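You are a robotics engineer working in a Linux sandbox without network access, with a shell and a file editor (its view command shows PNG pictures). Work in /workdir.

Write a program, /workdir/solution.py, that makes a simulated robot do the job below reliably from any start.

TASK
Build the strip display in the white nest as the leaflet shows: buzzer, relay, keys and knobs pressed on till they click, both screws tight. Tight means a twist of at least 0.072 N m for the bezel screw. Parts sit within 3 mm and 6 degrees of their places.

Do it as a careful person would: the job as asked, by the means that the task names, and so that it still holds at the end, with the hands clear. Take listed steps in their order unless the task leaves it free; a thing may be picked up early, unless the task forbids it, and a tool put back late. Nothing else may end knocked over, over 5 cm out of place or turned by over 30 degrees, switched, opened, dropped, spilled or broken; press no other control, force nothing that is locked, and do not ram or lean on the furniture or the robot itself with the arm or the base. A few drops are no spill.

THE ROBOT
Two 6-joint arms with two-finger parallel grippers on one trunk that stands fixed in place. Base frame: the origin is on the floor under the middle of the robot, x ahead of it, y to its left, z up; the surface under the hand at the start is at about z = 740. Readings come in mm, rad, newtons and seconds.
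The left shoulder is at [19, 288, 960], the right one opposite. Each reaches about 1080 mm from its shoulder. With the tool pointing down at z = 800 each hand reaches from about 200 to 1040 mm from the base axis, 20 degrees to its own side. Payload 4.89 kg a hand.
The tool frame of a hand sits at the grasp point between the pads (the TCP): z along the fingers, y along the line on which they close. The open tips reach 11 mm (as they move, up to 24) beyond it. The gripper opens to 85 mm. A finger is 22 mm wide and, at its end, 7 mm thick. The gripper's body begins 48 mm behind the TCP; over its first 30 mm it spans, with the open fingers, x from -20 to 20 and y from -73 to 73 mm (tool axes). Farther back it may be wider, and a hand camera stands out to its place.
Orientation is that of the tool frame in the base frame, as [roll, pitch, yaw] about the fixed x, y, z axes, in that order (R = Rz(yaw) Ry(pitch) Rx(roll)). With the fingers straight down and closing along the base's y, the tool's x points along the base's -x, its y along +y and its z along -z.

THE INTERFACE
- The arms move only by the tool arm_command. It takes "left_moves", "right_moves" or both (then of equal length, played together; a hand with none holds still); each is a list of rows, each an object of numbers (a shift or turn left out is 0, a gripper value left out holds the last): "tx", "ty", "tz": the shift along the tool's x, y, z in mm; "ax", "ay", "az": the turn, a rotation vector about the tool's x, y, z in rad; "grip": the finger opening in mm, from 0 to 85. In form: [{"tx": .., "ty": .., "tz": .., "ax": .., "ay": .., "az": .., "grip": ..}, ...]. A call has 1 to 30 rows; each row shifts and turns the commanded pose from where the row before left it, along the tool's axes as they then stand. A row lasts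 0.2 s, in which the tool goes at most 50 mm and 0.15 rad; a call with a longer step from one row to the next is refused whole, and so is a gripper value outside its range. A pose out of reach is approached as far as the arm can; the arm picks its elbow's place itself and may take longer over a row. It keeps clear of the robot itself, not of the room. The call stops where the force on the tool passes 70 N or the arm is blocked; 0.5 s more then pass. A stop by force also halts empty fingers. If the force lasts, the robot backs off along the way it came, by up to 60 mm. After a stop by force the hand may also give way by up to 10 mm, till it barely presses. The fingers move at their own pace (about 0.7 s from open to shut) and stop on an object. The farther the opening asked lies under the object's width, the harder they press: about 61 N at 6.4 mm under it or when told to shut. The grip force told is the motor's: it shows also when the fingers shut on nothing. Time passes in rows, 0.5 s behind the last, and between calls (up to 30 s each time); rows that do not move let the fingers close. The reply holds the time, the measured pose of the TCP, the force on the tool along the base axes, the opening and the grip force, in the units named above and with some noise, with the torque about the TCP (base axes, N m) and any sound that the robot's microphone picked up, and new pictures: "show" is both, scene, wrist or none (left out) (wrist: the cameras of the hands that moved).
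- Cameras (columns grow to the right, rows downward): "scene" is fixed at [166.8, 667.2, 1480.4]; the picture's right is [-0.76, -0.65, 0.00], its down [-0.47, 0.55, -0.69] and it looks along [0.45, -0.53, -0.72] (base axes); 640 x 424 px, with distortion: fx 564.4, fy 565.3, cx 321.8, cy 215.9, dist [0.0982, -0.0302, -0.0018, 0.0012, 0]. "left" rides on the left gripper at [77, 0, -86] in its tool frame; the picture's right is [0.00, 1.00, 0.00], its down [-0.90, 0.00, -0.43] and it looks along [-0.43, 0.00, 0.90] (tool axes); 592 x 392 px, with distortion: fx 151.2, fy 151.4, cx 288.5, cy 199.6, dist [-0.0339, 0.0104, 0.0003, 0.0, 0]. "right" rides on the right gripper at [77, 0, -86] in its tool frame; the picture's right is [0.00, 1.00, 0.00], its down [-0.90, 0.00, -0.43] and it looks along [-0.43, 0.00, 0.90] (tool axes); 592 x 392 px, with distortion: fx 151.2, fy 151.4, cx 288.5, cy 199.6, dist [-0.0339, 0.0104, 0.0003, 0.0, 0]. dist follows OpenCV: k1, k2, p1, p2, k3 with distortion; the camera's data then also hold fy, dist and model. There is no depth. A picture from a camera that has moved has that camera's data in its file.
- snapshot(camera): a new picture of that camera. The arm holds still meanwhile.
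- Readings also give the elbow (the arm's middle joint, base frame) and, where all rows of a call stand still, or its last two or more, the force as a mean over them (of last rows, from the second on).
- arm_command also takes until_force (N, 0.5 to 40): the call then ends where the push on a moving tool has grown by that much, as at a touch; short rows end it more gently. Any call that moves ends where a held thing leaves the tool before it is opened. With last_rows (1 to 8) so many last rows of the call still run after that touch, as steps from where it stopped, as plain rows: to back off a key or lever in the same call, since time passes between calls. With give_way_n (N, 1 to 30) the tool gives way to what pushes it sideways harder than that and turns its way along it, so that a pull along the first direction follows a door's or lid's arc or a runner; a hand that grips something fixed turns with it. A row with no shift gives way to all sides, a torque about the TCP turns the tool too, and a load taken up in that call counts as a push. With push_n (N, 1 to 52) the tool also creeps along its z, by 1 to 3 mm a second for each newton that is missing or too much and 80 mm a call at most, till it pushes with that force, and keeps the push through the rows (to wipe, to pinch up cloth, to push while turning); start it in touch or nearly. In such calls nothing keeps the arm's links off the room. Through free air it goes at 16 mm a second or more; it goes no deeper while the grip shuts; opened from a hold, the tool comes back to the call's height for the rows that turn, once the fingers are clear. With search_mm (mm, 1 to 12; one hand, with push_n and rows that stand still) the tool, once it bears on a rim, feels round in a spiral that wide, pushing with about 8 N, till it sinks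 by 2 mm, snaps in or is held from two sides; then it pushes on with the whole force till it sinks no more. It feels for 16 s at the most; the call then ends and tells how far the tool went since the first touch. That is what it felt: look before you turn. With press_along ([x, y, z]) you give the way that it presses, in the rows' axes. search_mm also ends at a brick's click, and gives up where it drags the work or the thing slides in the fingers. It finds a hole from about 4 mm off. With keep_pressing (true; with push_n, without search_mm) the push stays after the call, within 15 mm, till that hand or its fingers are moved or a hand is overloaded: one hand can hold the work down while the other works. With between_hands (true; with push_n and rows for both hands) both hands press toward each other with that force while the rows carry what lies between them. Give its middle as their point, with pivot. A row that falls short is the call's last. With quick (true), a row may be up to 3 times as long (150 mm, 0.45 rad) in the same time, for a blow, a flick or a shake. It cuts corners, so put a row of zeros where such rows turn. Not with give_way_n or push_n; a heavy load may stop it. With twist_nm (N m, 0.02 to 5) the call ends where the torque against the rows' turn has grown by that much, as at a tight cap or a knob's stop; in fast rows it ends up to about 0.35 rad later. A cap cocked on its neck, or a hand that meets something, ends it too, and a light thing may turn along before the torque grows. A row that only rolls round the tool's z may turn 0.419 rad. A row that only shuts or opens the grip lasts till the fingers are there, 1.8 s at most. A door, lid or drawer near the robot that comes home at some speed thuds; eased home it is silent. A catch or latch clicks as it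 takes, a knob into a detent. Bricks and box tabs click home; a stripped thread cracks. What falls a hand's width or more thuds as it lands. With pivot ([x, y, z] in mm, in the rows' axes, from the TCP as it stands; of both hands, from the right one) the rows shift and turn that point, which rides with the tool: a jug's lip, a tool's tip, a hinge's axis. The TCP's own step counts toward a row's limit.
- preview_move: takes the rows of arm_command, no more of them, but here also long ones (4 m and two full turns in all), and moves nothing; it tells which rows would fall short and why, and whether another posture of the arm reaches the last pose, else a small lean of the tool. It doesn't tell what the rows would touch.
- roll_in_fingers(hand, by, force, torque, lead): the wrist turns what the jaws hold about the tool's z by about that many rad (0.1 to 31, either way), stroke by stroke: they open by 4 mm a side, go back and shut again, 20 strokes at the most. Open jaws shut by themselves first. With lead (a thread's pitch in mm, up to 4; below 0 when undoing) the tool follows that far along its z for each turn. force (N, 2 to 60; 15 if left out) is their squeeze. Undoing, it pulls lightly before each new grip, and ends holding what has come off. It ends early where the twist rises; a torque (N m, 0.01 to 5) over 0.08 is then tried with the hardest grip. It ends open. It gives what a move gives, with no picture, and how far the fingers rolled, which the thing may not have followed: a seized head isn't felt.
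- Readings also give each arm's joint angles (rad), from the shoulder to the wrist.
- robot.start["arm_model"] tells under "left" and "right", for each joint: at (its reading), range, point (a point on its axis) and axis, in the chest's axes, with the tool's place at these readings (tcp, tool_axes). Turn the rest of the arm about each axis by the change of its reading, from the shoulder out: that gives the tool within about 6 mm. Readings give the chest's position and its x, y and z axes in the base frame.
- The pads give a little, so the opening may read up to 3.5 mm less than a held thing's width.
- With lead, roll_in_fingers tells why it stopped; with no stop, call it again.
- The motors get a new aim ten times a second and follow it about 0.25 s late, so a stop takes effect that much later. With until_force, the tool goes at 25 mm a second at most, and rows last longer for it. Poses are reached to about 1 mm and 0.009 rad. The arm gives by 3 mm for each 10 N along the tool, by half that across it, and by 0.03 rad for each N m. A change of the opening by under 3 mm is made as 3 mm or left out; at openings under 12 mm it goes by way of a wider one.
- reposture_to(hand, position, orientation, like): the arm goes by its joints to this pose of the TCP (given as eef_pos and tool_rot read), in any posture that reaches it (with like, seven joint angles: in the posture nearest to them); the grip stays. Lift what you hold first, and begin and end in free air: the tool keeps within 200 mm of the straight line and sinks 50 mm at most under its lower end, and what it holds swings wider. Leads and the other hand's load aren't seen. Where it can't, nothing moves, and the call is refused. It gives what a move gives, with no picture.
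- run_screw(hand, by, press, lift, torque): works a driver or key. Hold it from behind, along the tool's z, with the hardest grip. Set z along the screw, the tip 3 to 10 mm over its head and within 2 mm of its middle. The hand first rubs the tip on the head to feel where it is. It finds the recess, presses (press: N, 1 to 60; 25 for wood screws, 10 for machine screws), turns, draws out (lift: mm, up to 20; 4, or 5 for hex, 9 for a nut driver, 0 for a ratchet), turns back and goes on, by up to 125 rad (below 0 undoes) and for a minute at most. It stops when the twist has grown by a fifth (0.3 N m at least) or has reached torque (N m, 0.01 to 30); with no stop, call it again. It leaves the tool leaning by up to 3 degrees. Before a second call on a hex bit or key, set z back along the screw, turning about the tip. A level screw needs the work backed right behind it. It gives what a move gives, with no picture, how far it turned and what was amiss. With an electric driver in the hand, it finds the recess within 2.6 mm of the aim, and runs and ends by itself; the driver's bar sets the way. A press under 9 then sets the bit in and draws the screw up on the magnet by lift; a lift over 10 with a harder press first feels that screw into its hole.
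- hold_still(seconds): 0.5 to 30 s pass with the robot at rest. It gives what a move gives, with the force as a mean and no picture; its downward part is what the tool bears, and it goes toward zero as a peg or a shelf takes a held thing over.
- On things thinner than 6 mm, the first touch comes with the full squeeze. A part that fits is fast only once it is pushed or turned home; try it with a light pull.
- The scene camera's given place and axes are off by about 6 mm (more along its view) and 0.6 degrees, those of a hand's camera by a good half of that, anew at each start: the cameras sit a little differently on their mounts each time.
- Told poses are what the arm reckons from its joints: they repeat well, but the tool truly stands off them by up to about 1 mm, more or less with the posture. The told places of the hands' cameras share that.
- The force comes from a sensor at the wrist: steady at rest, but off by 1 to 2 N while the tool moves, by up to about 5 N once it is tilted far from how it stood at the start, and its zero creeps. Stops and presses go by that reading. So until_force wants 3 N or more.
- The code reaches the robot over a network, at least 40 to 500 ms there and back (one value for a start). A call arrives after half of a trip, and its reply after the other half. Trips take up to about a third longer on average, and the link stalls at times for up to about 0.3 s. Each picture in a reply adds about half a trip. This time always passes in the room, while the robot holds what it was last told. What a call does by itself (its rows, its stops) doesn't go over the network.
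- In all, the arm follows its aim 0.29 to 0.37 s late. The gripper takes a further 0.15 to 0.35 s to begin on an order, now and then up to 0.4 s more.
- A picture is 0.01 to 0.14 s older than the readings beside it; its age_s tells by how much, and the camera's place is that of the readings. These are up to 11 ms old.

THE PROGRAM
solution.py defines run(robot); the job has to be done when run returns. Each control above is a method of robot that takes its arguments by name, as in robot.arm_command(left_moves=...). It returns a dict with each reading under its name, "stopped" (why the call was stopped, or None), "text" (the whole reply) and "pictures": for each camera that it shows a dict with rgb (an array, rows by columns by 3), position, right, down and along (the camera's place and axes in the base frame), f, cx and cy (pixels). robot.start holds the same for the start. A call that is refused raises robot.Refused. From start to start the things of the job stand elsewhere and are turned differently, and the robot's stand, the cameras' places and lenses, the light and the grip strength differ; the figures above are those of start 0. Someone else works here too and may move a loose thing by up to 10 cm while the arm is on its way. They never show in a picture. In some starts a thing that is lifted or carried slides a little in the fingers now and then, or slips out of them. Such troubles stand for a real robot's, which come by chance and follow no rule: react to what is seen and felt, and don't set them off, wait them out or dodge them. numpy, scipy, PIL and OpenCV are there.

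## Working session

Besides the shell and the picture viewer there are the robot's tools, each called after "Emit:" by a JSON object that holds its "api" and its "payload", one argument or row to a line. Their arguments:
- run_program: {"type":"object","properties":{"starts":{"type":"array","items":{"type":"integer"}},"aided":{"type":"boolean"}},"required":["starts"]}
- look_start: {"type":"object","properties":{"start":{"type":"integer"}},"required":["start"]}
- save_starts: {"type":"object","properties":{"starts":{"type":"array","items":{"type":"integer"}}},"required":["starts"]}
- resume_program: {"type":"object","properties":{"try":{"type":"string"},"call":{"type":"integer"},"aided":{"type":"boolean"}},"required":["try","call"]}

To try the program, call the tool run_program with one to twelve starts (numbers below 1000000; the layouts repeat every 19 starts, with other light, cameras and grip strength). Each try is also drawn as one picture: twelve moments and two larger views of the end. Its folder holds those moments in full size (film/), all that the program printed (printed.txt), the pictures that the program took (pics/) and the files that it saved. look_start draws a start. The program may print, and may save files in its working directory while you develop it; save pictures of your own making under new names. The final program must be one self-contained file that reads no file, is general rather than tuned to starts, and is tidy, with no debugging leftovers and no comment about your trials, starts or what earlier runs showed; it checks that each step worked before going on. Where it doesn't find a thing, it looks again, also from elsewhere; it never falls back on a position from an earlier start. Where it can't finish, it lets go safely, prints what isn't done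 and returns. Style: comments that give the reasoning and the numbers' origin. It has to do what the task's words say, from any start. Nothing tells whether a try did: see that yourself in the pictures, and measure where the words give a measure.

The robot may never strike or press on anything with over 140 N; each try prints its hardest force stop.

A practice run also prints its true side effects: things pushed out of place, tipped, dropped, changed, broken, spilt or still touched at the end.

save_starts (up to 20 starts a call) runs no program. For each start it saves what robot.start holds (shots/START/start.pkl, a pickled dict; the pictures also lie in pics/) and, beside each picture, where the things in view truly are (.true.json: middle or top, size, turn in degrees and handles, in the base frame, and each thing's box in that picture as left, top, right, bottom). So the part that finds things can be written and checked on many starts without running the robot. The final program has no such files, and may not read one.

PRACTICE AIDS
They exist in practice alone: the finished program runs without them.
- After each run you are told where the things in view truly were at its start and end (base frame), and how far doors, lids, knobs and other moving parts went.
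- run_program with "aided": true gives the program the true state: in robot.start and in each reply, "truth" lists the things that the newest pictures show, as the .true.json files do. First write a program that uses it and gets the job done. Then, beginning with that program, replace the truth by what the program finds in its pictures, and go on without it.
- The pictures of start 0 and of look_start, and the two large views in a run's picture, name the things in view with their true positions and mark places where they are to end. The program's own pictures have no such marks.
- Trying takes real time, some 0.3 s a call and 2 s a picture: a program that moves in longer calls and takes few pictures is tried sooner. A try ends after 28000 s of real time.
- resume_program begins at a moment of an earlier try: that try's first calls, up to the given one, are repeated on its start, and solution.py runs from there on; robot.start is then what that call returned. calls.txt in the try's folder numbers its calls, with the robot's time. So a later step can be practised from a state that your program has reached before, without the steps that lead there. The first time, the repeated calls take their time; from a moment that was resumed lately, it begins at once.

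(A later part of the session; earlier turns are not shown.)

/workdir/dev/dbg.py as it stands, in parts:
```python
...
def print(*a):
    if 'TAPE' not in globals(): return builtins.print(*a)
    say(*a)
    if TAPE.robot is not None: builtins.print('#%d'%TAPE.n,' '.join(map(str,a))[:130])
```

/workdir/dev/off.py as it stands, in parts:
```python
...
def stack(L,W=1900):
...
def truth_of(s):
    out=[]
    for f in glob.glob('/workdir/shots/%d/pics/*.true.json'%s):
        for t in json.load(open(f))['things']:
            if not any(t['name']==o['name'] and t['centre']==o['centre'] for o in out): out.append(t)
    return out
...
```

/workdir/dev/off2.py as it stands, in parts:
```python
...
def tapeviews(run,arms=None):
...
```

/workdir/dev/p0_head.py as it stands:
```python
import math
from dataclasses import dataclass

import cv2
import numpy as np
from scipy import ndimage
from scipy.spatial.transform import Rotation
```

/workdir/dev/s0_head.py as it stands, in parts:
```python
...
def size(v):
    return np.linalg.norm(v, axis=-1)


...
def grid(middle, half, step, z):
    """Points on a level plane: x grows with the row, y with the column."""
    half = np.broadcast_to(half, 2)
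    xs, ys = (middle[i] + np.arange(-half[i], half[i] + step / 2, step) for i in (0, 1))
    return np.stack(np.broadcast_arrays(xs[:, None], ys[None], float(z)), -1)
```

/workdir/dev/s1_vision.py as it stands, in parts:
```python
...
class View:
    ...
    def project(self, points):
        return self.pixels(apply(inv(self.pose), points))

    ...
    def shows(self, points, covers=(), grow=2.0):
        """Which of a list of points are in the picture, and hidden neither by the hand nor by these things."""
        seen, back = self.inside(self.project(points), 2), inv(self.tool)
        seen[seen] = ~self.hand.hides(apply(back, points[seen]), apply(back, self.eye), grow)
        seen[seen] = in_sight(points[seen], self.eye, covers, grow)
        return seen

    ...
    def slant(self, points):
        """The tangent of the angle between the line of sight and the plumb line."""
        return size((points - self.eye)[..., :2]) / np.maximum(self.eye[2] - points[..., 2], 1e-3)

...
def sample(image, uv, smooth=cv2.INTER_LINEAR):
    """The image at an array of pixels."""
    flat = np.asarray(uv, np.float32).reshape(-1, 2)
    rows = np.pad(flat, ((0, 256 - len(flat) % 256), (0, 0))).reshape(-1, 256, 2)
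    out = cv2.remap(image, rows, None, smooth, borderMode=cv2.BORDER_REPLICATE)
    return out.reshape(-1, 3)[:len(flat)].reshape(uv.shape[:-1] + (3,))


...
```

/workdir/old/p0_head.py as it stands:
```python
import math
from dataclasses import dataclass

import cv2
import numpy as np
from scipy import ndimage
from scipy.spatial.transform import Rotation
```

```bash
cd /workdir && cat dev/s7_job.py dev/dbg.py dev/off2.py; cat tv.py tc.py; cat tmp/t4.py
```

```text
# ----------------------------------------------------------------------------------------------
# The job
# ----------------------------------------------------------------------------------------------

@dataclass
class Seat:
    kind: str
    base: str               # what it is placed by
    pose: np.ndarray        # in the base's axes
    entry: float            # off its line, it first meets something this far above its seat
    snaps: bool = False

    @property
    def name(self):
        return f"the {self.kind} at {self.pose[0, 3]:.0f}, {self.pose[1, 3]:.0f} mm from the strip's middle"


# The leaflet's steps. The white key comes last of the keys, or the fingers would find no room for the others.
# A screw is let go with its tip 3 mm into its boss, and slides on down to the thread.
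BEFORE_DRIVING = [
    Seat("housing", "nest", at(z=NEST_TOP), 5), Seat("board", "housing", at(z=8.7), 19.5),
    Seat("buzzer", "board", at(BUZZER_PEG, 0, 2), 5.5, True), Seat("relay", "board", at(RELAY_PEG, 0, 2), 5, True),
    *(Seat(key, "board", at(x, y, 4.3), 6.5, True) for key, (x, y) in SWITCHES.items()),
    *(Seat("spacer", "housing", at(x, y, 10.7), 17.5) for x, y in PINS),
    Seat("screen", "housing", at(SCREEN_X, 0, 22), 6), Seat("bezel", "housing", at(z=8.2), 35),
    *(Seat("screw", "bezel", at(x, 0, 18.8), 6) for x in (-SCREW_X, SCREW_X)),
]
AFTER_DRIVING = [Seat("knob", "bezel", at(x, 0, 26), 9, True) for x in (-SHAFT_X, SHAFT_X)]


class Job(Hands):
    def survey(self):
        """Finds the table and the things on it, and calibrates both hands."""
        views = []
        for arm in self.arms:       # the tallest thing, the leaflet, ends 265 mm above the table
            arm.move(at(*arm.aim[:2, 3], max(arm.aim[2, 3], 1045)) @ DOWN, grip=85)
            arm.move(arm.home)
        for arm in self.arms:
            side = np.sign(arm.home[1, 3])
            for x, y in ((700, 400), (700, 130), (430, 130), (430, 420)):
                arm.move(at(x, side * y, 1045) @ DOWN, look=True)
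                views.append(arm.view)
        self.map_room(views)
        for arm in self.arms[::-1]:
            self.calibrate(arm, first=arm is self.arms[1])
        nest = self.room.built[0]
        self.map_room(views, nest)

    def map_room(self, views, nest=None):
        room = self.room
        room.outline, room.large, room.small, room.built = find_table(views), [], [], [nest] if nest else []
        for kind in LARGE:
            if not room.get(kind):
                room.find_large(kind, views)
        for kind in LARGE:
            if not room.get(kind) and not self.search(kind, np.array([560, 0, TABLE])) and kind in ("nest", "block"):
                raise Stuck(f"the {kind} isn't found")
        if not nest:
            room.built = [room.get("nest")]
            room.large.remove(room.built[0])
        for view in views:
            room.see(view)
        log("room", [(t.kind, *t.middle[:2].round().tolist()) for t in room.things])

    def calibrate(self, arm, first):
        """Finds how the camera sits on the hand, from five pictures of the empty nest and a touch on it.

        The first arm places the nest; what the other sees differently becomes that arm's offset."""
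        nest = self.room.built[0]
        yaw = heading(nest.pose[:3, 0])
        views = []
        for along, turn, height in ((-80, 1, 150), (80, 1, 150), (40, 0, 150), (0, 1, 215), (-40, 2, 150)):
            yaws = yaw + turn * PI / 2 + np.array([0, -0.3, 0.3])
            for share in (1, 0):
                try:
                    views.append(self.look_at(apply(nest.pose, (share * along, 0, 14)), height, [arm], yaws))
                    break
                except Trouble:
                    continue
        self.go(arm, nest.pose @ at(z=NEST_TOP + 8 + tip_length(0), yaw=PI / 2) @ DOWN, gap=0)
        if not arm.feel_down(14, 5) or len(views) < 3:
            raise Stuck("the nest can't be felt and seen")
        low = arm.pose[2, 3] - tip_length(0) - NEST_TOP - TABLE

        def scene(values):
            mount, pose = TOLD_MOUNT @ frame(values[:3], values[3:6]), shifted(nest.pose, (*values[6:8], low))
            return [(view, nest.shape, inv(view.tool @ mount) @ pose @ at(yaw=values[8]), [(view.hand, inv(mount))])
                    for view in views]

        found = fit(scene, [4, 4, 4, 0.01, 0.01, 0.01, 10, 10, 0.05], (10, 7, 4, 2.5, 1.5, 1.5))
        log("calibration", arm.side, found.values[:3], 1000 * found.values[3:6], found.values[6:], low, found.share, len(views))
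        if found.share < 0.6:
            raise Stuck("the nest's edges don't fit its pictures")
        arm.mount = TOLD_MOUNT @ frame(found.values[:3], found.values[3:6])
        if first:
            nest.pose = shifted(nest.pose, (*found.values[6:8], 0)) @ at(yaw=found.values[8])
        arm.offset = np.r_[(0, 0) if first else found.values[6:8], low]
        arm.aim = shifted(arm.aim, -arm.offset)
        arm.rise(30)

    def sight_work(self, view):
        """Places the work anew by a picture: it has some play in the nest."""
        work = self.room.built[1:] or self.room.built
        motion, found = align([thing for thing in work if thing.kind in LARGE], [view], self.room.things,
                              on_plane(1.5, 0.01))
        log("  work", apply(motion, work[0].middle) - work[0].middle, round(found.share, 2), found.count)
        if found.share < 0.4:
            raise Trouble("the work doesn't show as it should")
        motion[2, 3] = 0
        for thing in work:
            thing.pose = motion @ thing.pose

    def sight_load(self, arm):
        """Places the load anew in the fingers. The pads fix it sideways; it may slide and swing between them."""
        thing = arm.load
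        for wide in (1, 3):
            sigma = (1.5 * wide, 0.3, 1.5 * wide, 0.005, 0.03 * wide, 0.01)
            motion, found = align([thing], [arm.view], self.room.things, sigma, (4 * wide, 2.5 * wide, 2.5, 1.5, 1.5), arm.pose)
            log("  load", thing.kind, found.values[:3], 1000 * found.values[3:], round(found.share, 2), found.count)
            if thing.radius < 20:
                return
            if found.share > 0.62:
                thing.pose = motion @ thing.pose
                arm.hold = inv(arm.pose) @ thing.pose
                return
        raise Trouble(f"the {thing.kind} has slid in the fingers")

    def lower_into(self, arm, seat, local):
        """Brings the load down onto its seat, at that pose in the base's axes. Feels for it where it sticks."""
        base, slack = self.room.get(seat.base), 3 if seat.snaps else 2

        def over(height):
            return raised(base.pose @ local @ inv(arm.hold), seat.entry + height)

        def stands_high():
            log("  at", (inv(base.pose @ local) @ arm.load.pose)[:3, 3], arm.force, arm.reply.get("heard"))
            return arm.load.pose[2, 3] - (base.pose @ local)[2, 3] > slack

        self.go(arm, over(9), look=True)
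        for _ in range(3):
            self.sight_load(arm)
            self.sight_work(arm.view)
            arm.move(over(6), 5)
            arm.feel_down(seat.entry + 7.5, 8 if arm.load.radius > 20 else 6)
            snapped = False
            if stands_high() and arm.load.radius > 20:
                arm.push(10)
            if stands_high():
                snapped = arm.push(10, search_mm=3)
            if snapped or not stands_high():
                return snapped
            arm.rise(over(9)[2, 3] - arm.aim[2, 3], 8)
            arm.move(over(9), 5, look=True)
        raise Trouble(f"the {seat.kind} doesn't go onto its seat")

    def press_home(self, arm, thing):
        """Presses on a part's top with the shut finger tips, which can't slip as a grip does."""
        top = thing.shape.bounds[1][2]
        grip = Grip(pinch(0, top + 1), 0, 0)
        poses = [thing.pose @ turn for turn in turns_of("knob")]
        cost, roll = self.costs(arm, grip, poses, thing)
        tool = poses[np.argmin(np.minimum(cost, 20) + 0.12 * abs(roll - arm.posture(arm.aim[None])[2]))] @ grip.hold
        self.go(arm, raised(tool, 8), gap=0, skip=[thing])
        arm.feel_down(11)
        snapped = arm.push(30) or arm.push(50, 8)
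        high = arm.pose[2, 3] - tool[2, 3] + 1
        log("  pressed", snapped, high, arm.force)
        arm.rise(12, 6)
        return snapped or high < 0.6

    def inspect(self, arm, thing):
        """Checks by a picture that a part sits where it was put."""
        view = self.look_at(thing.middle, thing.middle[2] - TABLE + 135, [arm])
        if thing.radius < 20:
            self.sight_work(view)
        motion, found = align([thing], [view], self.room.things, (1.5, 1.5, 0.5, 0.01, 0.01, 0.02))
        moved = apply(motion, thing.middle) - thing.middle
        log("  inspect", thing.kind, moved, 1000 * found.values[3:], round(found.share, 2), found.count)
        if thing.radius > 20:
            if found.share < 0.45 or size(moved) > 3:
                raise Trouble(f"the {thing.kind} doesn't sit as it should")
            thing.pose = shifted(thing.pose, (*moved[:2], 0)) @ at(yaw=found.values[5])
        self.notice(view)

    def install(self, seat):
        base = self.room.get(seat.base)
        plan = self.fetch(seat.kind, [base.pose @ seat.pose @ turn for turn in turns_of(seat.kind)])
        arm, local = plan.arm, inv(base.pose) @ plan.goal
        snapped = self.lower_into(arm, seat, local)
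        if seat.snaps and not snapped:
            snapped = arm.push(22) or arm.push(34)
            log("  pushed", snapped, (inv(base.pose @ local) @ arm.load.pose)[:3, 3], arm.force)
        if seat.snaps or arm.force[2] > 3:
            arm.rise(0.5)
        thing = self.release(arm, plan.grip.gap)
        thing.pose = base.pose @ local @ at(z=-5 * (seat.kind == "screw"))
        self.room.built.append(thing)
        self.inspect(arm, thing)
        if seat.snaps and not snapped and not self.press_home(arm, thing):
            raise Stuck(f"the {seat.kind} doesn't click")

    def take_driver(self, holes):
        """Picks up the electric driver with a hand that can take it to these holes. Gives the plan."""
        driver = self.room.get("driver")
        view = self.look_at(driver.middle + (0, 0, 110), 370, self.arms[::-1])
        driver.pose, quality = place_again(driver, view, self.room.things, self.room.outline)
        log("  driver", driver.pose[:3, 3], quality)
        if quality < 0.4:
            self.search("block", driver.middle)
            raise Trouble("the driver isn't where it was")
        grips = [Grip(plain_grips(driver)[0].hold, 41, 62)]
        plans = [self.choose(driver, grips, [hole @ turn for turn in turns_of("knob")]) for hole in holes]
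        if not all(plans) or len({plan.arm for plan in plans}) > 1:
            raise Stuck("no hand can take the driver to the screws")
        self.take(driver, plans[0])
        return plans[0]

    def drive(self, arm, screw):
        """Drives a screw in till the driver's clutch clicks. Gives the twist."""
        head = at(*screw.pose[:2, 3], screw.pose[2, 3] + 20 + 8)
        grip = Grip(inv(arm.hold), 41, 41)
        poses = [head @ turn for turn in turns_of("knob")]
        cost, roll = self.costs(arm, grip, poses, screw)
        pose = poses[np.argmin(np.minimum(cost, 20) + abs(roll - arm.posture(arm.aim[None])[2]) + abs(roll))]
        self.go(arm, raised(pose @ inv(arm.hold), 8), look=True)
        self.sight_load(arm)
        arm.move(pose @ inv(arm.hold), 4)
        arm.rest(3)
        force, moment = arm.force[2], arm.moment[2]
        arm.take(self.robot.run_screw(hand=arm.side, by=60, press=10, lift=4, torque=0.09))
        arm.resume()
        twist = arm.moment[2] - moment
        log("  screw", arm.reply["stopped"], arm.reply.get("heard"), twist, arm.force[2] - force, arm.load.pose[:3, 3] - head[:3, 3])
        for _ in range(3):
            arm.rest(3)
            log("   rest", arm.moment[2] - moment, arm.force[2] - force, arm.load.pose[2, 3] - head[2, 3])
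            if abs(arm.moment[2] - moment) < 0.03:
                break
            arm.move(arm.aim @ at(yaw=-0.009))
        for _ in range(5):
            arm.rise(2)
            arm.rest(3)
            log("   lift", arm.moment[2] - moment, arm.force[2] - force, arm.load.pose[2, 3] - head[2, 3])
        arm.rise(15, 5, look=True)
        return twist

    def tighten(self):
        screws = [thing for thing in self.room.built if thing.kind == "screw"]
        arm = self.arms[1]
        self.sight_work(self.look_at(self.room.get("bezel").middle, 190, self.arms[::-1]))
        plan = self.take_driver([raised(screw.pose, 28) for screw in screws])
        arm = plan.arm
        stood = arm.load.pose = raised(arm.load.pose, -80)
        for screw in screws:
            self.drive(arm, screw)
            screw.pose = raised(screw.pose, -5)
        self.go(arm, raised(stood @ inv(arm.hold), 75), look=True)
        self.sight_load(arm)
        arm.move(raised(stood @ inv(arm.hold), 70), 5)
        arm.move(raised(stood @ inv(arm.hold), 6), 3, until_force=8)
        arm.feel_down(9)
        log("  driver back", arm.load.pose[:3, 3] - stood[:3, 3])
        self.room.add(self.release(arm, plan.grip.gap))

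    def let_go(self):
        """Empties the working hand: what it still holds goes down on a free place."""
        arm = self.arm
        if arm.load and arm.reply[arm.side + "_gripper_force"] < 3:
            lost, arm.load = arm.load, None
            lost.pose[2, 3], lost.seen_from = TABLE, np.inf
            self.room.add(lost)
        arm.rise(20, 10)
        if arm.load:
            thing = arm.load
            grip = Grip(inv(arm.hold), arm.gap, arm.gap + 10)
            goals = self.table_goals(thing, thing.upright and thing.kind != "screw")
            self.set_down(arm, goals[np.argmin(self.costs(arm, grip, goals, thing)[0])], grip.gap)

    def attempt(self, step, *arguments):
        for _ in range(5):
            try:
                return step(*arguments)
            except Trouble as trouble:
                print(f"Again, since {trouble}.")
                self.let_go()
        raise Stuck("it went wrong five times")


def run(robot):
    job = Job(robot)
    steps = ([("the survey", job.survey)] + [(seat.name, job.install, seat) for seat in BEFORE_DRIVING]
             + [("tightening the screws", job.tighten)] + [(seat.name, job.install, seat) for seat in AFTER_DRIVING])
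    try:
        while steps:
            log("STEP", steps[0][0], job.arm.reply["clock"])
            job.attempt(*steps[0][1:])
            steps.pop(0)
        print("The strip display is built.")
    except (Stuck, Trouble, robot.Refused) as why:
        print(f"Stopped, since {why}. Not done: {'; '.join(step[0] for step in steps)}.")
        job.let_go()
    job.go(job.arm, job.arm.home, gap=85)
import pickle
def keep(view,name):
    pickle.dump(dict(rgb=view.rgb.astype(np.uint8),focal=view.focal,centre=view.centre,dist=view.dist,pose=view.pose,tool=view.tool,gap=view.gap),open(name+'.view','wb'))
np.set_printoptions(precision=2,suppress=True,linewidth=170)
def down(x,y,z,yaw=0): return at(x,y,z,yaw)@DOWN
def extra(r):
    L=r['text'].split('\n'); return ' | '.join(l for l in L if not l.startswith(('clock','left_','right_','chest','left joints','right joints','hardest','stops so')))[:260]
def pack(r):
    r=dict(r); r['pictures']={k:{**p,'rgb':cv2.imencode('.png',np.ascontiguousarray(p['rgb']),[cv2.IMWRITE_PNG_COMPRESSION,1])[1]} for k,p in (r.get('pictures') or {}).items()}; return r
def unpack(r):
    r=dict(r); r['pictures']={k:{**p,'rgb':cv2.imdecode(p['rgb'],-1)} for k,p in r['pictures'].items()}; return r
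def read_tape(d):
    out=[]
    with open('/workdir/runs/%s/tape.pkl'%d,'rb') as f:
        while True:
            try: out.append(pickle.load(f))
            except (EOFError,pickle.UnpicklingError): return out
class TapeEnd(BaseException): pass
class Tape:
    def __init__(s,robot,src=None,upto=0,write=True):
        s.robot,s.n,s.upto=robot,0,upto; s.Refused=robot.Refused if robot else type('Refused',(Exception,),{})
        s.old=read_tape(src) if src else None
        s.file=open('tape.pkl','wb') if write else None
        s.start=unpack(s.old[0][2]) if src else robot.start; s.put(('start',{},pack(s.start)))
        global TAPE; TAPE=s
    def put(s,x):
        if s.file: pickle.dump(x,s.file); s.file.flush()
    def __getattr__(s,name):
        def call(**k):
            s.n+=1
            if s.old and s.n<=s.upto:
                if s.n>=len(s.old): raise TapeEnd()
                e=s.old[s.n]; s.put(e)
                if e[0]!=name or set(e[1])!=set(k): print('TAPE MISMATCH',s.n,name,list(k),e[0],list(e[1]))
                if isinstance(e[2],str): raise s.Refused(e[2])
                return unpack(e[2])
            if s.robot is None: raise TapeEnd()
            try: r=getattr(s.robot,name)(**k)
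            except s.Refused as e: s.put((name,k,str(e))); raise
            s.put((name,k,pack(r))); return r
        return call
import builtins
def say(*a):
    line='#%d '%TAPE.n+' '.join(str(x) for x in a).replace('np.float64','').replace('np.float32','').replace('array','')
    if TAPE.robot is None: builtins.print(line)
    else:
        with open('log.txt','a') as f: f.write(line+'\n')
def print(*a):
    if 'TAPE' not in globals(): return builtins.print(*a)
    say(*a)
    if TAPE.robot is not None: builtins.print('#%d'%TAPE.n,' '.join(map(str,a))[:130])
"offline helpers for the real program"
import pickle,glob,sys,os,json,time
for f in sorted(glob.glob('/workdir/dev/s[0-9]*.py')): exec(compile(open(f).read(),f,'exec'))
exec(open('/workdir/dev/dbg.py').read())
VERB=True
def log(*a):
    if VERB: print(*a)
_s=open('/workdir/dev/off.py').read()
exec(_s[_s.index('def stack'):_s.index('def ortho')]); exec(_s[_s.index('def truth_of'):])
if 'TOLD_MOUNT' not in globals(): TOLD_MOUNT = np.array([[0, -0.9024, -0.431, 76.8], [1, 0, 0, 0], [0, -0.431, 0.9024, -86.3], [0, 0, 0, 1]])
class FakeArm:
    def __init__(s,side): s.side=side; s.mount=TOLD_MOUNT.copy(); s.offset=np.zeros(3)
def tapeviews(run,arms=None):
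    arms=arms or {s:FakeArm(s) for s in ('left','right')}; out={}
    for n,e in enumerate(read_tape(os.path.basename(glob.glob('/workdir/runs/'+run)[0]))):
        if isinstance(e[2],str): continue
        r=unpack(e[2])
        for side,p in r['pictures'].items():
            if side=='scene' or n==0: continue
            u,_,vt=np.linalg.svd(np.array([p['right'],p['down'],p['along']],float).T); T=np.eye(4); T[:3,:3]=u@vt@TOLD_MOUNT[:3,:3].T; T[:3,3]=r[side+'_eef_pos']
            out[n]=View(p,arms[side],T,r[side+'_finger_gap'])
    return out
def survey_views(s): return list(tapeviews('02[34]_start%d'%s).values())
def draw(view,things,s=2,roi=None,covers=()):
    roi=roi or (0,0,592,392); im=cv2.resize(view.rgb[roi[1]:roi[3],roi[0]:roi[2],::-1].astype(np.uint8),None,fx=s,fy=s,interpolation=cv2.INTER_CUBIC); C=inv(view.pose)
    for t in things:
        uv=seen_edges(view,t.shape,C@t.pose,[(view.hand,inv(view.arm.mount))]+[(c.shape,C@c.pose) for c in covers if c is not t])[2]
        for p in (uv-roi[:2]+.5)*s-.5: cv2.circle(im,(int(round(p[0]*16)),int(round(p[1]*16))),12,(255,0,255),-1,cv2.LINE_AA,4)
    return im
"tv.py RUN [zoom x0 y0 x1 y1 --] calls..: pictures of those calls -> tmp/o.png"
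exec(open('/workdir/dev/off.py').read())
a=sys.argv[1:]; run=os.path.basename(glob.glob('/workdir/runs/%s*'%a[0])[0]); a=a[1:]; z,roi=1.06,(0,0,592,392)
if '--' in a: z=float(a[0]); roi=tuple(map(int,a[1:a.index('--')])) or roi; a=a[a.index('--')+1:]
T=read_tape(run); L=[]
ns=[n for s in a for n in (range(int(s.split('-')[0]),int(s.split('-')[1])+1) if '-' in s else [int(s)])]
for n in ns:
    if n>=len(T) or isinstance(T[n][2],str): continue
    for k,p in unpack(T[n][2])['pictures'].items():
        im=cv2.resize(p['rgb'][roi[1]:roi[3],roi[0]:roi[2],::-1],None,fx=z,fy=z,interpolation=cv2.INTER_CUBIC); cv2.putText(im,'%d %s'%(n,k[0]),(5,20),0,.6,(0,255,255),2); L.append(im)
cv2.imwrite('/workdir/tmp/o.png',stack(L))
"tc.py RUN a b: calls a..b"
exec(open('/workdir/dev/off.py').read())
run=os.path.basename(glob.glob('/workdir/runs/%s*'%sys.argv[1])[0]); T=read_tape(run)
for n in range(int(sys.argv[2]),min(len(T),int(sys.argv[3])+1)):
    name,k,r=T[n]
    if isinstance(r,str): print(n,name,'REFUSED',r); continue
    s=k.get('hand') or ('left' if 'left_moves' in k else 'right'); rows=k.get(s+'_moves',[]); g=[w['grip'] for w in rows if 'grip' in w]
    o={a:b for a,b in k.items() if not a.endswith('_moves') and a!='hand'}
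    print(n,'%.0fs'%r.get('clock',0),s[0],'' if name=='arm_command' else name,len(rows),g or '',o or '',r.get(s+'_eef_pos'),'gap',r.get(s+'_finger_gap'),r.get(s+'_gripper_force'),'F',r.get(s+'_wrist_force'),' | '.join(l for l in r['text'].split('\n') if not l.startswith(('clock','left_','right_','chest','hardest','stops so','picture','left joints','right joints')))[:int(sys.argv[4]) if len(sys.argv)>4 else 90])
exec(open('/workdir/dev/off2.py').read())
from collections import defaultdict
R=defaultdict(list); t0=time.time(); n=0; miss=defaultdict(int)
for s,O,K in pickle.load(open('/workdir/tmp/large.pkl','rb')):
    tr=[t for t in truth_of(s) if t['size'][0]<30]; hit=set()
    for v in survey_views(s):
        KK=[Thing(k,p) for k,p in K]
        for t in KK:
            if t.kind!='driver': m,f=align([t],[v],KK,on_plane(4,.02),(3,2,1.5)); t.pose=m@t.pose
        n+=1
        for p in find_spots(v,KK,O):
            if size(p.place-v.eye[:2])>330 or not p.whole: continue
            d=[size(p.place-t['centre'][:2]) for t in tr]; i=int(np.argmin(d)); name=tr[i]['name'] if d[i]<16 else 'none'
            if d[i]<16: hit.add(i)
            R[name].append([p.length,p.width,*p.tint,s,*p.place,min(t.distance(np.array([[*p.place,745.]]))[0] for t in KK),inward(O,p.place)])
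    for i,t in enumerate(tr):
        if i not in hit: print('miss',s,t['name'],t['centre'])
print((time.time()-t0)/n)
for k,v in R.items():
    v=np.array(v); print(k,len(v)); print(np.percentile(v[:,:5],[0,3,50,97,100],axis=0).T.round(2).tolist())
pickle.dump(dict(R),open('/workdir/tmp/feat.pkl','wb'))
v=np.array(R['none']); print(v[(v[:,1]<17)][:50])
```

```bash
cd /workdir && ls runs/025_start3 | head -20; ls runs; cat runs/025_start3/printed.txt | cut -c1-200 | sed -n 1,70p
```

```text
calls.txt
film
film.png
pics
printed.txt
solution.py
tape.pkl
002_start0
003_start0
004_start0
005_start0
006_start0
007_start0
008_start0
009_start0
010_start0
011_start0
012_start0
013_start0
014_start0
015_start0
016_start0
017_start0
018_start0
019_start0
020_start0
021_start0
022_start0
023_start1
023_start2
023_start3
023_start4
023_start5
023_start6
024_start0
024_start10
024_start11
024_start12
024_start13
024_start14
024_start15
024_start16
024_start17
024_start18
024_start7
024_start9
025_start0
025_start13
025_start3
025_start6
#12    see [('spacer', 494.0, 34.0, 16, 8), (None, 579.0, 229.0, 147, 17), ('buzzer', 652.0, 156.0, 15, 8), ('knob', 672.0, 35.0, 20, 18)]
#12    see [('spacer', 572.0, -278.0, 17, 11), ('relay', 506.0, -162.0, 20, 11), ('spacer', 495.0, 31.0, 11, 8), (None, 580.0, 229.0, 143, 21), ('blue key', 699.0, -43.0, 23, 12), ('knob', 671.0, 37.0
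#12    see [('relay', 502.0, -161.0, 17, 14), ('spacer', 410.0, -213.0, 16, 11), ('spacer', 400.0, -161.0, 14, 8), ('spacer', 491.0, 31.0, 12, 11), (None, 566.0, 228.0, 139, 21), (None, 550.0, 124.0, 
#12    see [('spacer', 490.0, 35.0, 16, 11), (None, 565.0, 233.0, 143, 22), ('buzzer', 643.0, 157.0, 13, 8)]
#12    see [('relay', 504.0, -166.0, 17, 14), ('spacer', 572.0, -283.0, 11, 8), ('blue key', 700.0, -44.0, 26, 11), ('white key', 469.0, -276.0, 24, 12), ('screw', 500.0, -217.0, 9, 7), ('screw', 525.
#12    see [('spacer', 492.0, 31.0, 12, 8), ('relay', 504.0, -167.0, 16, 12), ('spacer', 572.0, -285.0, 12, 11), (None, 575.0, 226.0, 146, 21), ('blue key', 699.0, -46.0, 22, 12), ('buzzer', 651.0, 14
#12    see [('relay', 505.0, -166.0, 15, 12), ('red key', 400.0, -396.0, 20, 12), ('spacer', 493.0, 31.0, 12, 11), ('spacer', 412.0, -219.0, 11, 11), ('spacer', 573.0, -284.0, 15, 11), ('spacer', 401.
#12    see [('relay', 505.0, -165.0, 18, 12), ('spacer', 411.0, -218.0, 12, 8), ('spacer', 401.0, -164.0, 15, 8), ('red key', 399.0, -395.0, 20, 11), ('spacer', 573.0, -282.0, 14, 11), ('knob', 404.0,
#12 room [('block', 692.0, -421.0), ('driver', 717.0, -387.0), ('leaflet', 934.0, -74.0), ('bezel', 421.0, 47.0), ('board', 574.0, 199.0), ('housing', 751.0, 229.0), ('holder', 453.0, -359.0), ('scree
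#20 calibration right [-0.64 -2.4  -0.02] [-0.84 -3.64  2.78] [-2.39 -1.13 -0.  ] 0.1999999999999318 0.9972972972972973 5
#29 calibration left [-1.93 -1.31 -7.63] [-6.21  2.32 -3.96] [ 0.62 -0.69  0.  ] 0.2999999999999545 0.9973142345568488 5
#30    see [('spacer', 492.0, 27.0, 17, 8), ('buzzer', 650.0, 151.0, 15, 8), ('knob', 672.0, 28.0, 21, 19)]
#30    see [('spacer', 571.0, -286.0, 17, 7), ('relay', 503.0, -168.0, 20, 11), ('spacer', 491.0, 28.0, 11, 7), ('blue key', 698.0, -47.0, 23, 12), ('knob', 670.0, 34.0, 22, 19), ('screw', 470.0, -278
#30    see [('relay', 502.0, -166.0, 17, 14), ('spacer', 411.0, -220.0, 16, 11), ('spacer', 399.0, -167.0, 14, 11), ('spacer', 492.0, 29.0, 13, 11), ('buzzer', 646.0, 150.0, 12, 7), ('knob', 402.0, -2
#30    see [('spacer', 492.0, 28.0, 16, 11), ('buzzer', 648.0, 152.0, 14, 8)]
#30    see [('relay', 504.0, -168.0, 17, 14), ('spacer', 571.0, -284.0, 11, 8), ('blue key', 699.0, -48.0, 27, 8), ('white key', 468.0, -277.0, 24, 12), ('screw', 499.0, -219.0, 9, 7), ('screw', 523.0
#30    see [('spacer', 492.0, 29.0, 12, 8), ('relay', 502.0, -168.0, 16, 12), ('spacer', 570.0, -285.0, 13, 8), ('blue key', 698.0, -47.0, 21, 11), ('buzzer', 650.0, 147.0, 14, 8), ('white key', 467.0
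#30    see [('relay', 503.0, -169.0, 14, 12), ('red key', 396.0, -398.0, 20, 11), ('spacer', 492.0, 29.0, 14, 11), ('spacer', 410.0, -220.0, 12, 11), ('spacer', 570.0, -286.0, 15, 11), ('spacer', 399.
#30    see [('relay', 503.0, -168.0, 19, 11), ('spacer', 399.0, -167.0, 13, 11), ('spacer', 410.0, -220.0, 13, 11), ('red key', 398.0, -397.0, 20, 11), ('spacer', 571.0, -285.0, 14, 11), ('knob', 402.
#30 room [('block', 689.0, -423.0), ('driver', 714.0, -390.0), ('leaflet', 933.0, -74.0), ('bezel', 419.0, 45.0), ('board', 571.0, 198.0), ('housing', 749.0, 225.0), ('holder', 451.0, -361.0), ('scree
#30 STEP the housing at 0, 0 mm from the strip's middle 88.5
#31   find housing [-0.06  0.95] 0.99
#31    see []
#31   plan housing ('left', 0.0, np.float64(3.2))
#32   take housing [-0.37  0.22] 0.91
#35   gap 50.8 50.5 [-0.5  0.   1. ]
#37   load housing [0.02 0.37 1.7 ] [  1.92 -10.91  -0.62] 0.82 220
#37   work [-0.1  -0.   -0.07] 0.96 110
#39   at [0.54 0.21 1.  ] [-0.8  1.1  3.8] None
#39   at [0.54 0.21 1.  ] [-0.8  1.1  3.8] None
#39   at [0.54 0.21 1.  ] [-0.8  1.1  3.8] None
#42   inspect housing [0.15 0.75 0.1 ] [ 0.21  3.97 -1.39] 0.98 250
#42    see [('relay', 501.0, -167.0, 20, 14), ('blue key', 697.0, -45.0, 25, 12)]
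#42 STEP the board at 0, 0 mm from the strip's middle 129.7
#43   find board [-0.42  1.14] 0.98
#43    see [('spacer', 651.0, 149.0, 6, 4), ('screw', 645.0, 153.0, 13, 6)]
#43   plan board ('left', 0.0, np.float64(4.4))
#44   take board [ 0.13 -0.  ] 0.99
#47   gap 16.0 16.2 [ 0.1 -0.6  0. ]
#49   load board [ 0.08  0.31 -0.62] [ 5.54 -7.48 -7.5 ] 0.92 259
#49   work [-0.06  0.38  0.02] 0.98 49
#51   at [ 0.41 -0.1  -0.1 ] [ 0.  -0.4  4.4] None
#51   at [ 0.41 -0.1  -0.1 ] [ 0.  -0.4  4.4] None
#51   at [ 0.41 -0.1  -0.1 ] [ 0.  -0.4  4.4] None
#54   inspect board [-0.16 -0.57 -0.33] [-1.04  6.27 -4.85] 0.88 339
#54    see [('relay', 501.0, -167.0, 19, 14), ('blue key', 697.0, -46.0, 25, 11)]
#54 STEP the buzzer at -52, 0 mm from the strip's middle 157.5
#55    see [('spacer', 398.0, -167.0, 15, 8), ('spacer', 490.0, 30.0, 12, 8), ('spacer', 413.0, -215.0, 10, 4), ('relay', 502.0, -167.0, 19, 14), ('blue key', 697.0, -46.0, 23, 10), ('buzzer', 648.0, 
#56    see [('spacer', 399.0, -165.0, 14, 7), ('spacer', 490.0, 30.0, 10, 7), ('relay', 503.0, -164.0, 16, 13), ('blue key', 697.0, -45.0, 22, 13), ('knob', 672.0, 40.0, 22, 21)]
#57    see [('spacer', 570.0, -284.0, 9, 7), ('spacer', 409.0, -219.0, 12, 7), ('spacer', 398.0, -166.0, 14, 7), ('relay', 502.0, -166.0, 17, 14), ('white key', 467.0, -276.0, 24, 13), ('knob', 394.0,
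#58    see [('spacer', 399.0, -166.0, 12, 7), ('spacer', 491.0, 31.0, 12, 7), ('relay', 502.0, -164.0, 18, 13)]
#59    see [('spacer', 491.0, 29.0, 13, 7), ('buzzer', 648.0, 150.0, 10, 7), ('screw', 749.0, 126.0, 25, 7)]
#60    see [('spacer', 570.0, -282.0, 15, 7), ('spacer', 399.0, -165.0, 11, 7), ('spacer', 409.0, -218.0, 10, 9), ('relay', 502.0, -165.0, 18, 13), ('white key', 468.0, -276.0, 25, 13), ('knob', 402.0
#61    see [('blue key', 698.0, -48.0, 29, 9), ('buzzer', 650.0, 149.0, 17, 10), ('knob', 664.0, 31.0, 22, 21)]
#62    see []
#65    see []
#66    see [('spacer', 570.0, -283.0, 16, 8), ('red key', 397.0, -396.0, 21, 10), ('knob', 401.0, -283.0, 21, 21), ('white key', 468.0, -276.0, 25, 15), ('screw', 518.0, -282.0, 22, 7), ('screw', 493.
#68    see []
#69    see [('screw', 651.0, 151.0, 21, 13)]
#70    see []
#71    see [('spacer', 490.0, 29.0, 11, 7), ('relay', 502.0, -168.0, 21, 11), ('blue key', 698.0, -46.0, 23, 14), ('screw', 648.0, 144.0, 16, 8), ('knob', 674.0, 39.0, 22, 22)]
#72    see [('spacer', 490.0, 29.0, 9, 7), ('spacer', 651.0, 152.0, 7, 6), ('buzzer', 644.0, 145.0, 13, 8), ('knob', 675.0, 36.0, 23, 23)]
#73    see [('spacer', 570.0, -285.0, 12, 7), ('spacer', 408.0, -221.0, 14, 7), ('spacer', 398.0, -167.0, 15, 7), ('relay', 502.0, -168.0, 17, 13), ('blue key', 696.0, -46.0, 26, 12), ('white key', 46
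#74    see [('spacer', 491.0, 30.0, 15, 7)]
#75    see [('buzzer', 649.0, 150.0, 18, 12)]
#76    see [('spacer', 650.0, 149.0, 6, 6), ('knob', 672.0, 27.0, 22, 24)]
#77    see [('spacer', 491.0, 28.0, 13, 7), ('blue key', 697.0, -50.0, 23, 10), ('buzzer', 649.0, 149.0, 9, 8), ('knob', 672.0, 32.0, 22, 21)]
#78    see [('spacer', 491.0, 28.0, 14, 7), ('buzzer', 649.0, 150.0, 15, 13), ('screw', 678.0, 32.0, 23, 14)]
#79    see [('buzzer', 651.0, 149.0, 15, 11), ('knob', 669.0, 29.0, 21, 21), ('buzzer', 680.0, 44.0, 12, 7)]
#80    see [('spacer', 490.0, 29.0, 8, 7), ('spacer', 398.0, -168.0, 16, 9), ('relay', 502.0, -168.0, 19, 13), ('buzzer', 648.0, 149.0, 14, 9), ('blue key', 693.0, -53.0, 13, 5), ('blue key', 695.0, -
```

```bash
cd /workdir && cat dev/off.py | sed -n 1,82p | cut -c1-220; ls shots/3 shots/3/pics
```

```text
"offline helpers"
import pickle,glob,sys,os
exec(open('/workdir/dev/p0_head.py').read()); exec(open('/workdir/dev/p1_vision.py').read())
np.set_printoptions(precision=2,suppress=True,linewidth=170)
a_=math.asin(0.431)
MOUNT0=np.eye(4); MOUNT0[:3,:3]=np.array([[0,1,0],[-math.cos(a_),0,-math.sin(a_)],[-math.sin(a_),0,math.cos(a_)]]).T; MOUNT0[:3,3]=[76.8,0,-86.3]
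def loadview(f):
    p=pickle.load(open(f,'rb')); v=View(p); T=v.pose@inv(MOUNT0); T[:3,3]=p['tcp'][0]; v.tool=T; v.gap=p['gap']; v.pose=T@MOUNT0; v.name=os.path.basename(f)[:-4]; return v
def cover(gap):
    s=Shape()
    for k in (-1,1):
        s.box(0,k*(gap/2+5),-18,25,24,11,''); s.box(0,k*(gap/2+14),-60,-16,40,36,'')
    s.box(0,0,-100,-45,75,150,'')
    return s
def overlay(view,items,s=4,roi=None):
    im=view.rgb[...,::-1].astype(np.uint8); pts=[]
    for shape,pose,covers in items:
        _,points,uv,n,sg=seen_edges(view,shape,pose,covers); pts.append(uv)
    uv=np.vstack(pts)
    if roi is None: roi=[max(0,int(uv[:,0].min())-8),max(0,int(uv[:,1].min())-8),int(uv[:,0].max())+8,int(uv[:,1].max())+8]
    im=cv2.resize(im[roi[1]:roi[3],roi[0]:roi[2]],None,fx=s,fy=s,interpolation=cv2.INTER_CUBIC)
    for p in (uv-roi[:2]+.5)*s-.5: cv2.circle(im,(int(round(p[0]*16)),int(round(p[1]*16))),12,(255,0,255),-1,cv2.LINE_AA,4)
    return im
def stack(L,W=1900):
    rows=[];cur=[]
    for im in L:
        if cur and sum(c.shape[1] for c in cur)+im.shape[1]>W: rows.append(cur); cur=[]
        cur.append(im)
    rows.append(cur); out=[]
    w=max(sum(c.shape[1] for c in r) for r in rows)
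    for r in rows:
        h=max(c.shape[0] for c in r); x=np.hstack([cv2.copyMakeBorder(c,0,h-c.shape[0],0,0,0) for c in r]); out.append(cv2.copyMakeBorder(x,0,0,0,w-x.shape[1],0))
    return np.vstack(out)
def ortho(view,T,w,h,s):
    a=(np.arange(int(w*s))+.5)/s-w/2; b=h/2-(np.arange(int(h*s))+.5)/s
    P=np.stack(np.broadcast_arrays(a[None],b[:,None],0.),-1)
    return np.clip(view.sample(view.project(apply(T,P)),cv2.INTER_CUBIC),0,255)[...,::-1].astype(np.uint8)
def bundle(build,P,free,scene,sig,reaches=(5,3,2,1.5,1.5,1.5)):
    """build(P)->dict of shapes; scene(x)-> list of (view,key,pose,covers). fits x and P[free]"""
    P=dict(P); x=np.zeros(len(sig)); sig=np.r_[sig,[3.0]*len(free)]; P0=np.array([P[k] for k in free],float)
    for reach in reaches:
        S=build(P); marks=[];st=[]
        for view,key,pose,covers in scene(x):
            idx,points,uv,n,sg=seen_edges(view,S[key],pose,covers); off,s=find_edges(view,uv,n,sg,reach)
            marks.append((idx,inv(pose)[:3,3],n,uv+off[:,None]*n,len(S[key].edges(inv(pose)[:3,3])[0]))); st.append(s)
        st=np.concatenate(st)
        def mis(x,S):
            out=[]
            for (view,key,pose,_),(idx,eye,n,goal,N) in zip(scene(x),marks):
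                pts=S[key].edges(eye)[0]; assert len(pts)==N
                out.append(((view.pixels(apply(pose,pts[idx]))-goal)*n).sum(1))
            return np.concatenate(out)
        r=mis(x,S); J=[(mis(x+1e-4*np.eye(len(x))[i],S)-r)/1e-4 for i in range(len(x))]
        for k in free:
            try: J.append((mis(x,build({**P,k:P[k]+1e-4}))-r)/1e-4)
            except AssertionError: J.append((mis(x,build({**P,k:P[k]-1e-4}))-r)/-1e-4)
        J=np.array(J).T; trust=np.clip((st-2)/6,0,1)/.16; step=np.zeros(J.shape[1]); cur=np.r_[x,np.array([P[k] for k in free])-P0]
        for sc in (reach,reach/2,reach/3,reach/4,reach/4):
            w=trust/(1+((r+J@step)/sc)**2); info=J.T@(J*w[:,None])+np.diag(sig**-2.); step=-np.linalg.solve(info,J.T@(w*r)+cur/sig**2)
        x=x+step[:len(x)]
        for k,d in zip(free,step[len(x):]): P[k]+=d
        rr=r+J@step
    sd=np.sqrt(np.diag(np.linalg.inv(info)))
    print('n',len(rr),'share',np.mean((abs(rr)<1)&(st>3)).round(3),'mad',np.median(abs(rr[st>3])).round(3))
    print(' '.join(f'{k}={P[k]:.2f}({s:.2f})' for k,s in zip(free,sd[len(x):])))
    return x,P,sd
def getview(f):
    d=pickle.load(open(f,'rb')); v=View.__new__(View); v.__dict__.update(d); v.rgb=v.rgb.astype(np.float32); v.name=os.path.basename(f)[:-5]; return v
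exec(open('/workdir/dev/p2_parts.py').read()); exec(open('/workdir/dev/p3_arm.py').read()); exec(open('/workdir/dev/dbg.py').read())
def tapeview(e,side=None,mount=None):
    r=unpack(e[2]); side=side or next(k for k in r['pictures'] if k!='scene'); v=View(r['pictures'][side],gap=r[side+'_finger_gap'])
    T=v.pose@inv(TOLD_MOUNT); T[:3,3]=r[side+'_eef_pos']; v.tool=T; v.pose=T@(TOLD_MOUNT if mount is None else mount); v.side=side; return v
import json
def survey_views(s):
    d=glob.glob('/workdir/runs/02[34]_start%d'%s)[0]; T=read_tape(os.path.basename(d)); return [tapeview(e) for e in T[1:] if e[2]['pictures']]
def truth_of(s):
    out=[]
    for f in glob.glob('/workdir/shots/%d/pics/*.true.json'%s):
        for t in json.load(open(f))['things']:
            if not any(t['name']==o['name'] and t['centre']==o['centre'] for o in out): out.append(t)
    return out
STARTS=[s for s in range(19) if s!=8]
shots/3:
pics
start.pkl

shots/3/pics:
000_left.json
000_left.png
000_left.true.json
000_right.json
000_right.png
000_right.true.json
000_scene.json
000_scene.png
000_scene.true.json
```

```bash
cd /workdir && cat > tmp/crops.py <<'E'
exec(open('/workdir/dev/off2.py').read())
names=sys.argv[1].split(','); L=[]
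for run in sys.argv[2:]:
    s=int(run.split('start')[1]); V=tapeviews(run)
    for t in truth_of(s):
        if not any(n in t['name'] for n in names): continue
        p=np.array([t['centre']],float); c=[]
        for n,v in V.items():
            if v.shows(p)[0] and v.slant(p)[0]<0.9: c.append((size(p[0]-v.eye),n))
        c.sort()
        for d,n in [c[i] for i in sorted({0,1,2,len(c)//4,len(c)//2,len(c)-1}) if i<len(c)]:
            v=V[n]; P=grid(p[0],22,0.3,745); im=np.clip(sample(v.rgb,v.project(P),cv2.INTER_CUBIC),0,255).astype(np.uint8)[::-1,::-1,::-1].copy()
            cv2.putText(im,'%d/%d %d'%(s,n,d),(2,12),0,.4,(0,0,0),1); L.append(im)
cv2.imwrite('tmp/o.png',stack(L,1800))
E
python3 tmp/crops.py buzzer,knob 025_start0 025_start3 025_start6 025_start13; python3 -c "
exec(open('/workdir/dev/off2.py').read())
for t in truth_of(3): print(t['name'],t['centre'],t['size'])"
```

```text
rear housing [751.0, 226.0, 755.0] [254.0, 51.0, 30.0]
circuit board [571.0, 199.0, 757.0] [208.0, 43.0, 34.0]
orange spacer [491.0, 29.0, 745.0] [12.0, 12.0, 11.0]
orange spacer [399.0, -167.0, 745.0] [12.0, 12.0, 11.0]
orange spacer [409.0, -220.0, 745.0] [12.0, 12.0, 11.0]
orange spacer [570.0, -284.0, 745.0] [12.0, 12.0, 11.0]
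screen module [481.0, -504.0, 744.0] [114.0, 43.0, 8.0]
front bezel [419.0, 46.0, 752.0] [249.0, 58.0, 24.0]
round buzzer [650.0, 149.0, 745.0] [14.0, 14.0, 10.0]
yellow relay [502.0, -167.0, 745.0] [17.0, 13.0, 10.0]
red key cap [397.0, -396.0, 745.0] [11.0, 11.0, 24.0]
blue key cap [698.0, -47.0, 745.0] [11.0, 11.0, 24.0]
white key cap [467.0, -277.0, 745.0] [11.0, 11.0, 24.0]
bezel screw [516.0, -282.0, 743.0] [9.0, 9.0, 20.0]
bezel screw [492.0, -216.0, 743.0] [9.0, 9.0, 20.0]
silver knob [670.0, 36.0, 747.0] [23.0, 23.0, 15.0]
```

View /workdir/tmp/o.png

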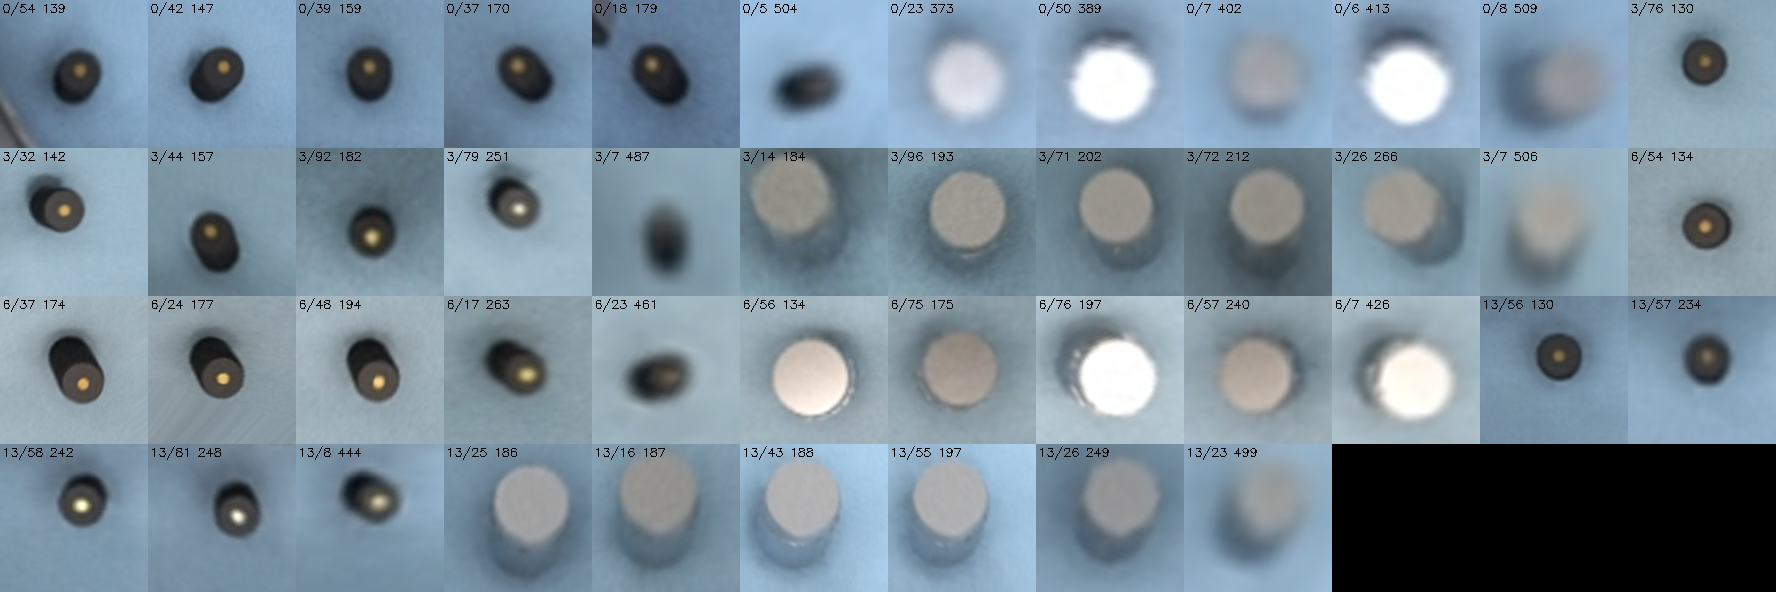

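```bash
cd /workdir && python3 tmp/crops.py screw,white 025_start0 025_start3 025_start6 025_start13
```

```text
(no output)
```

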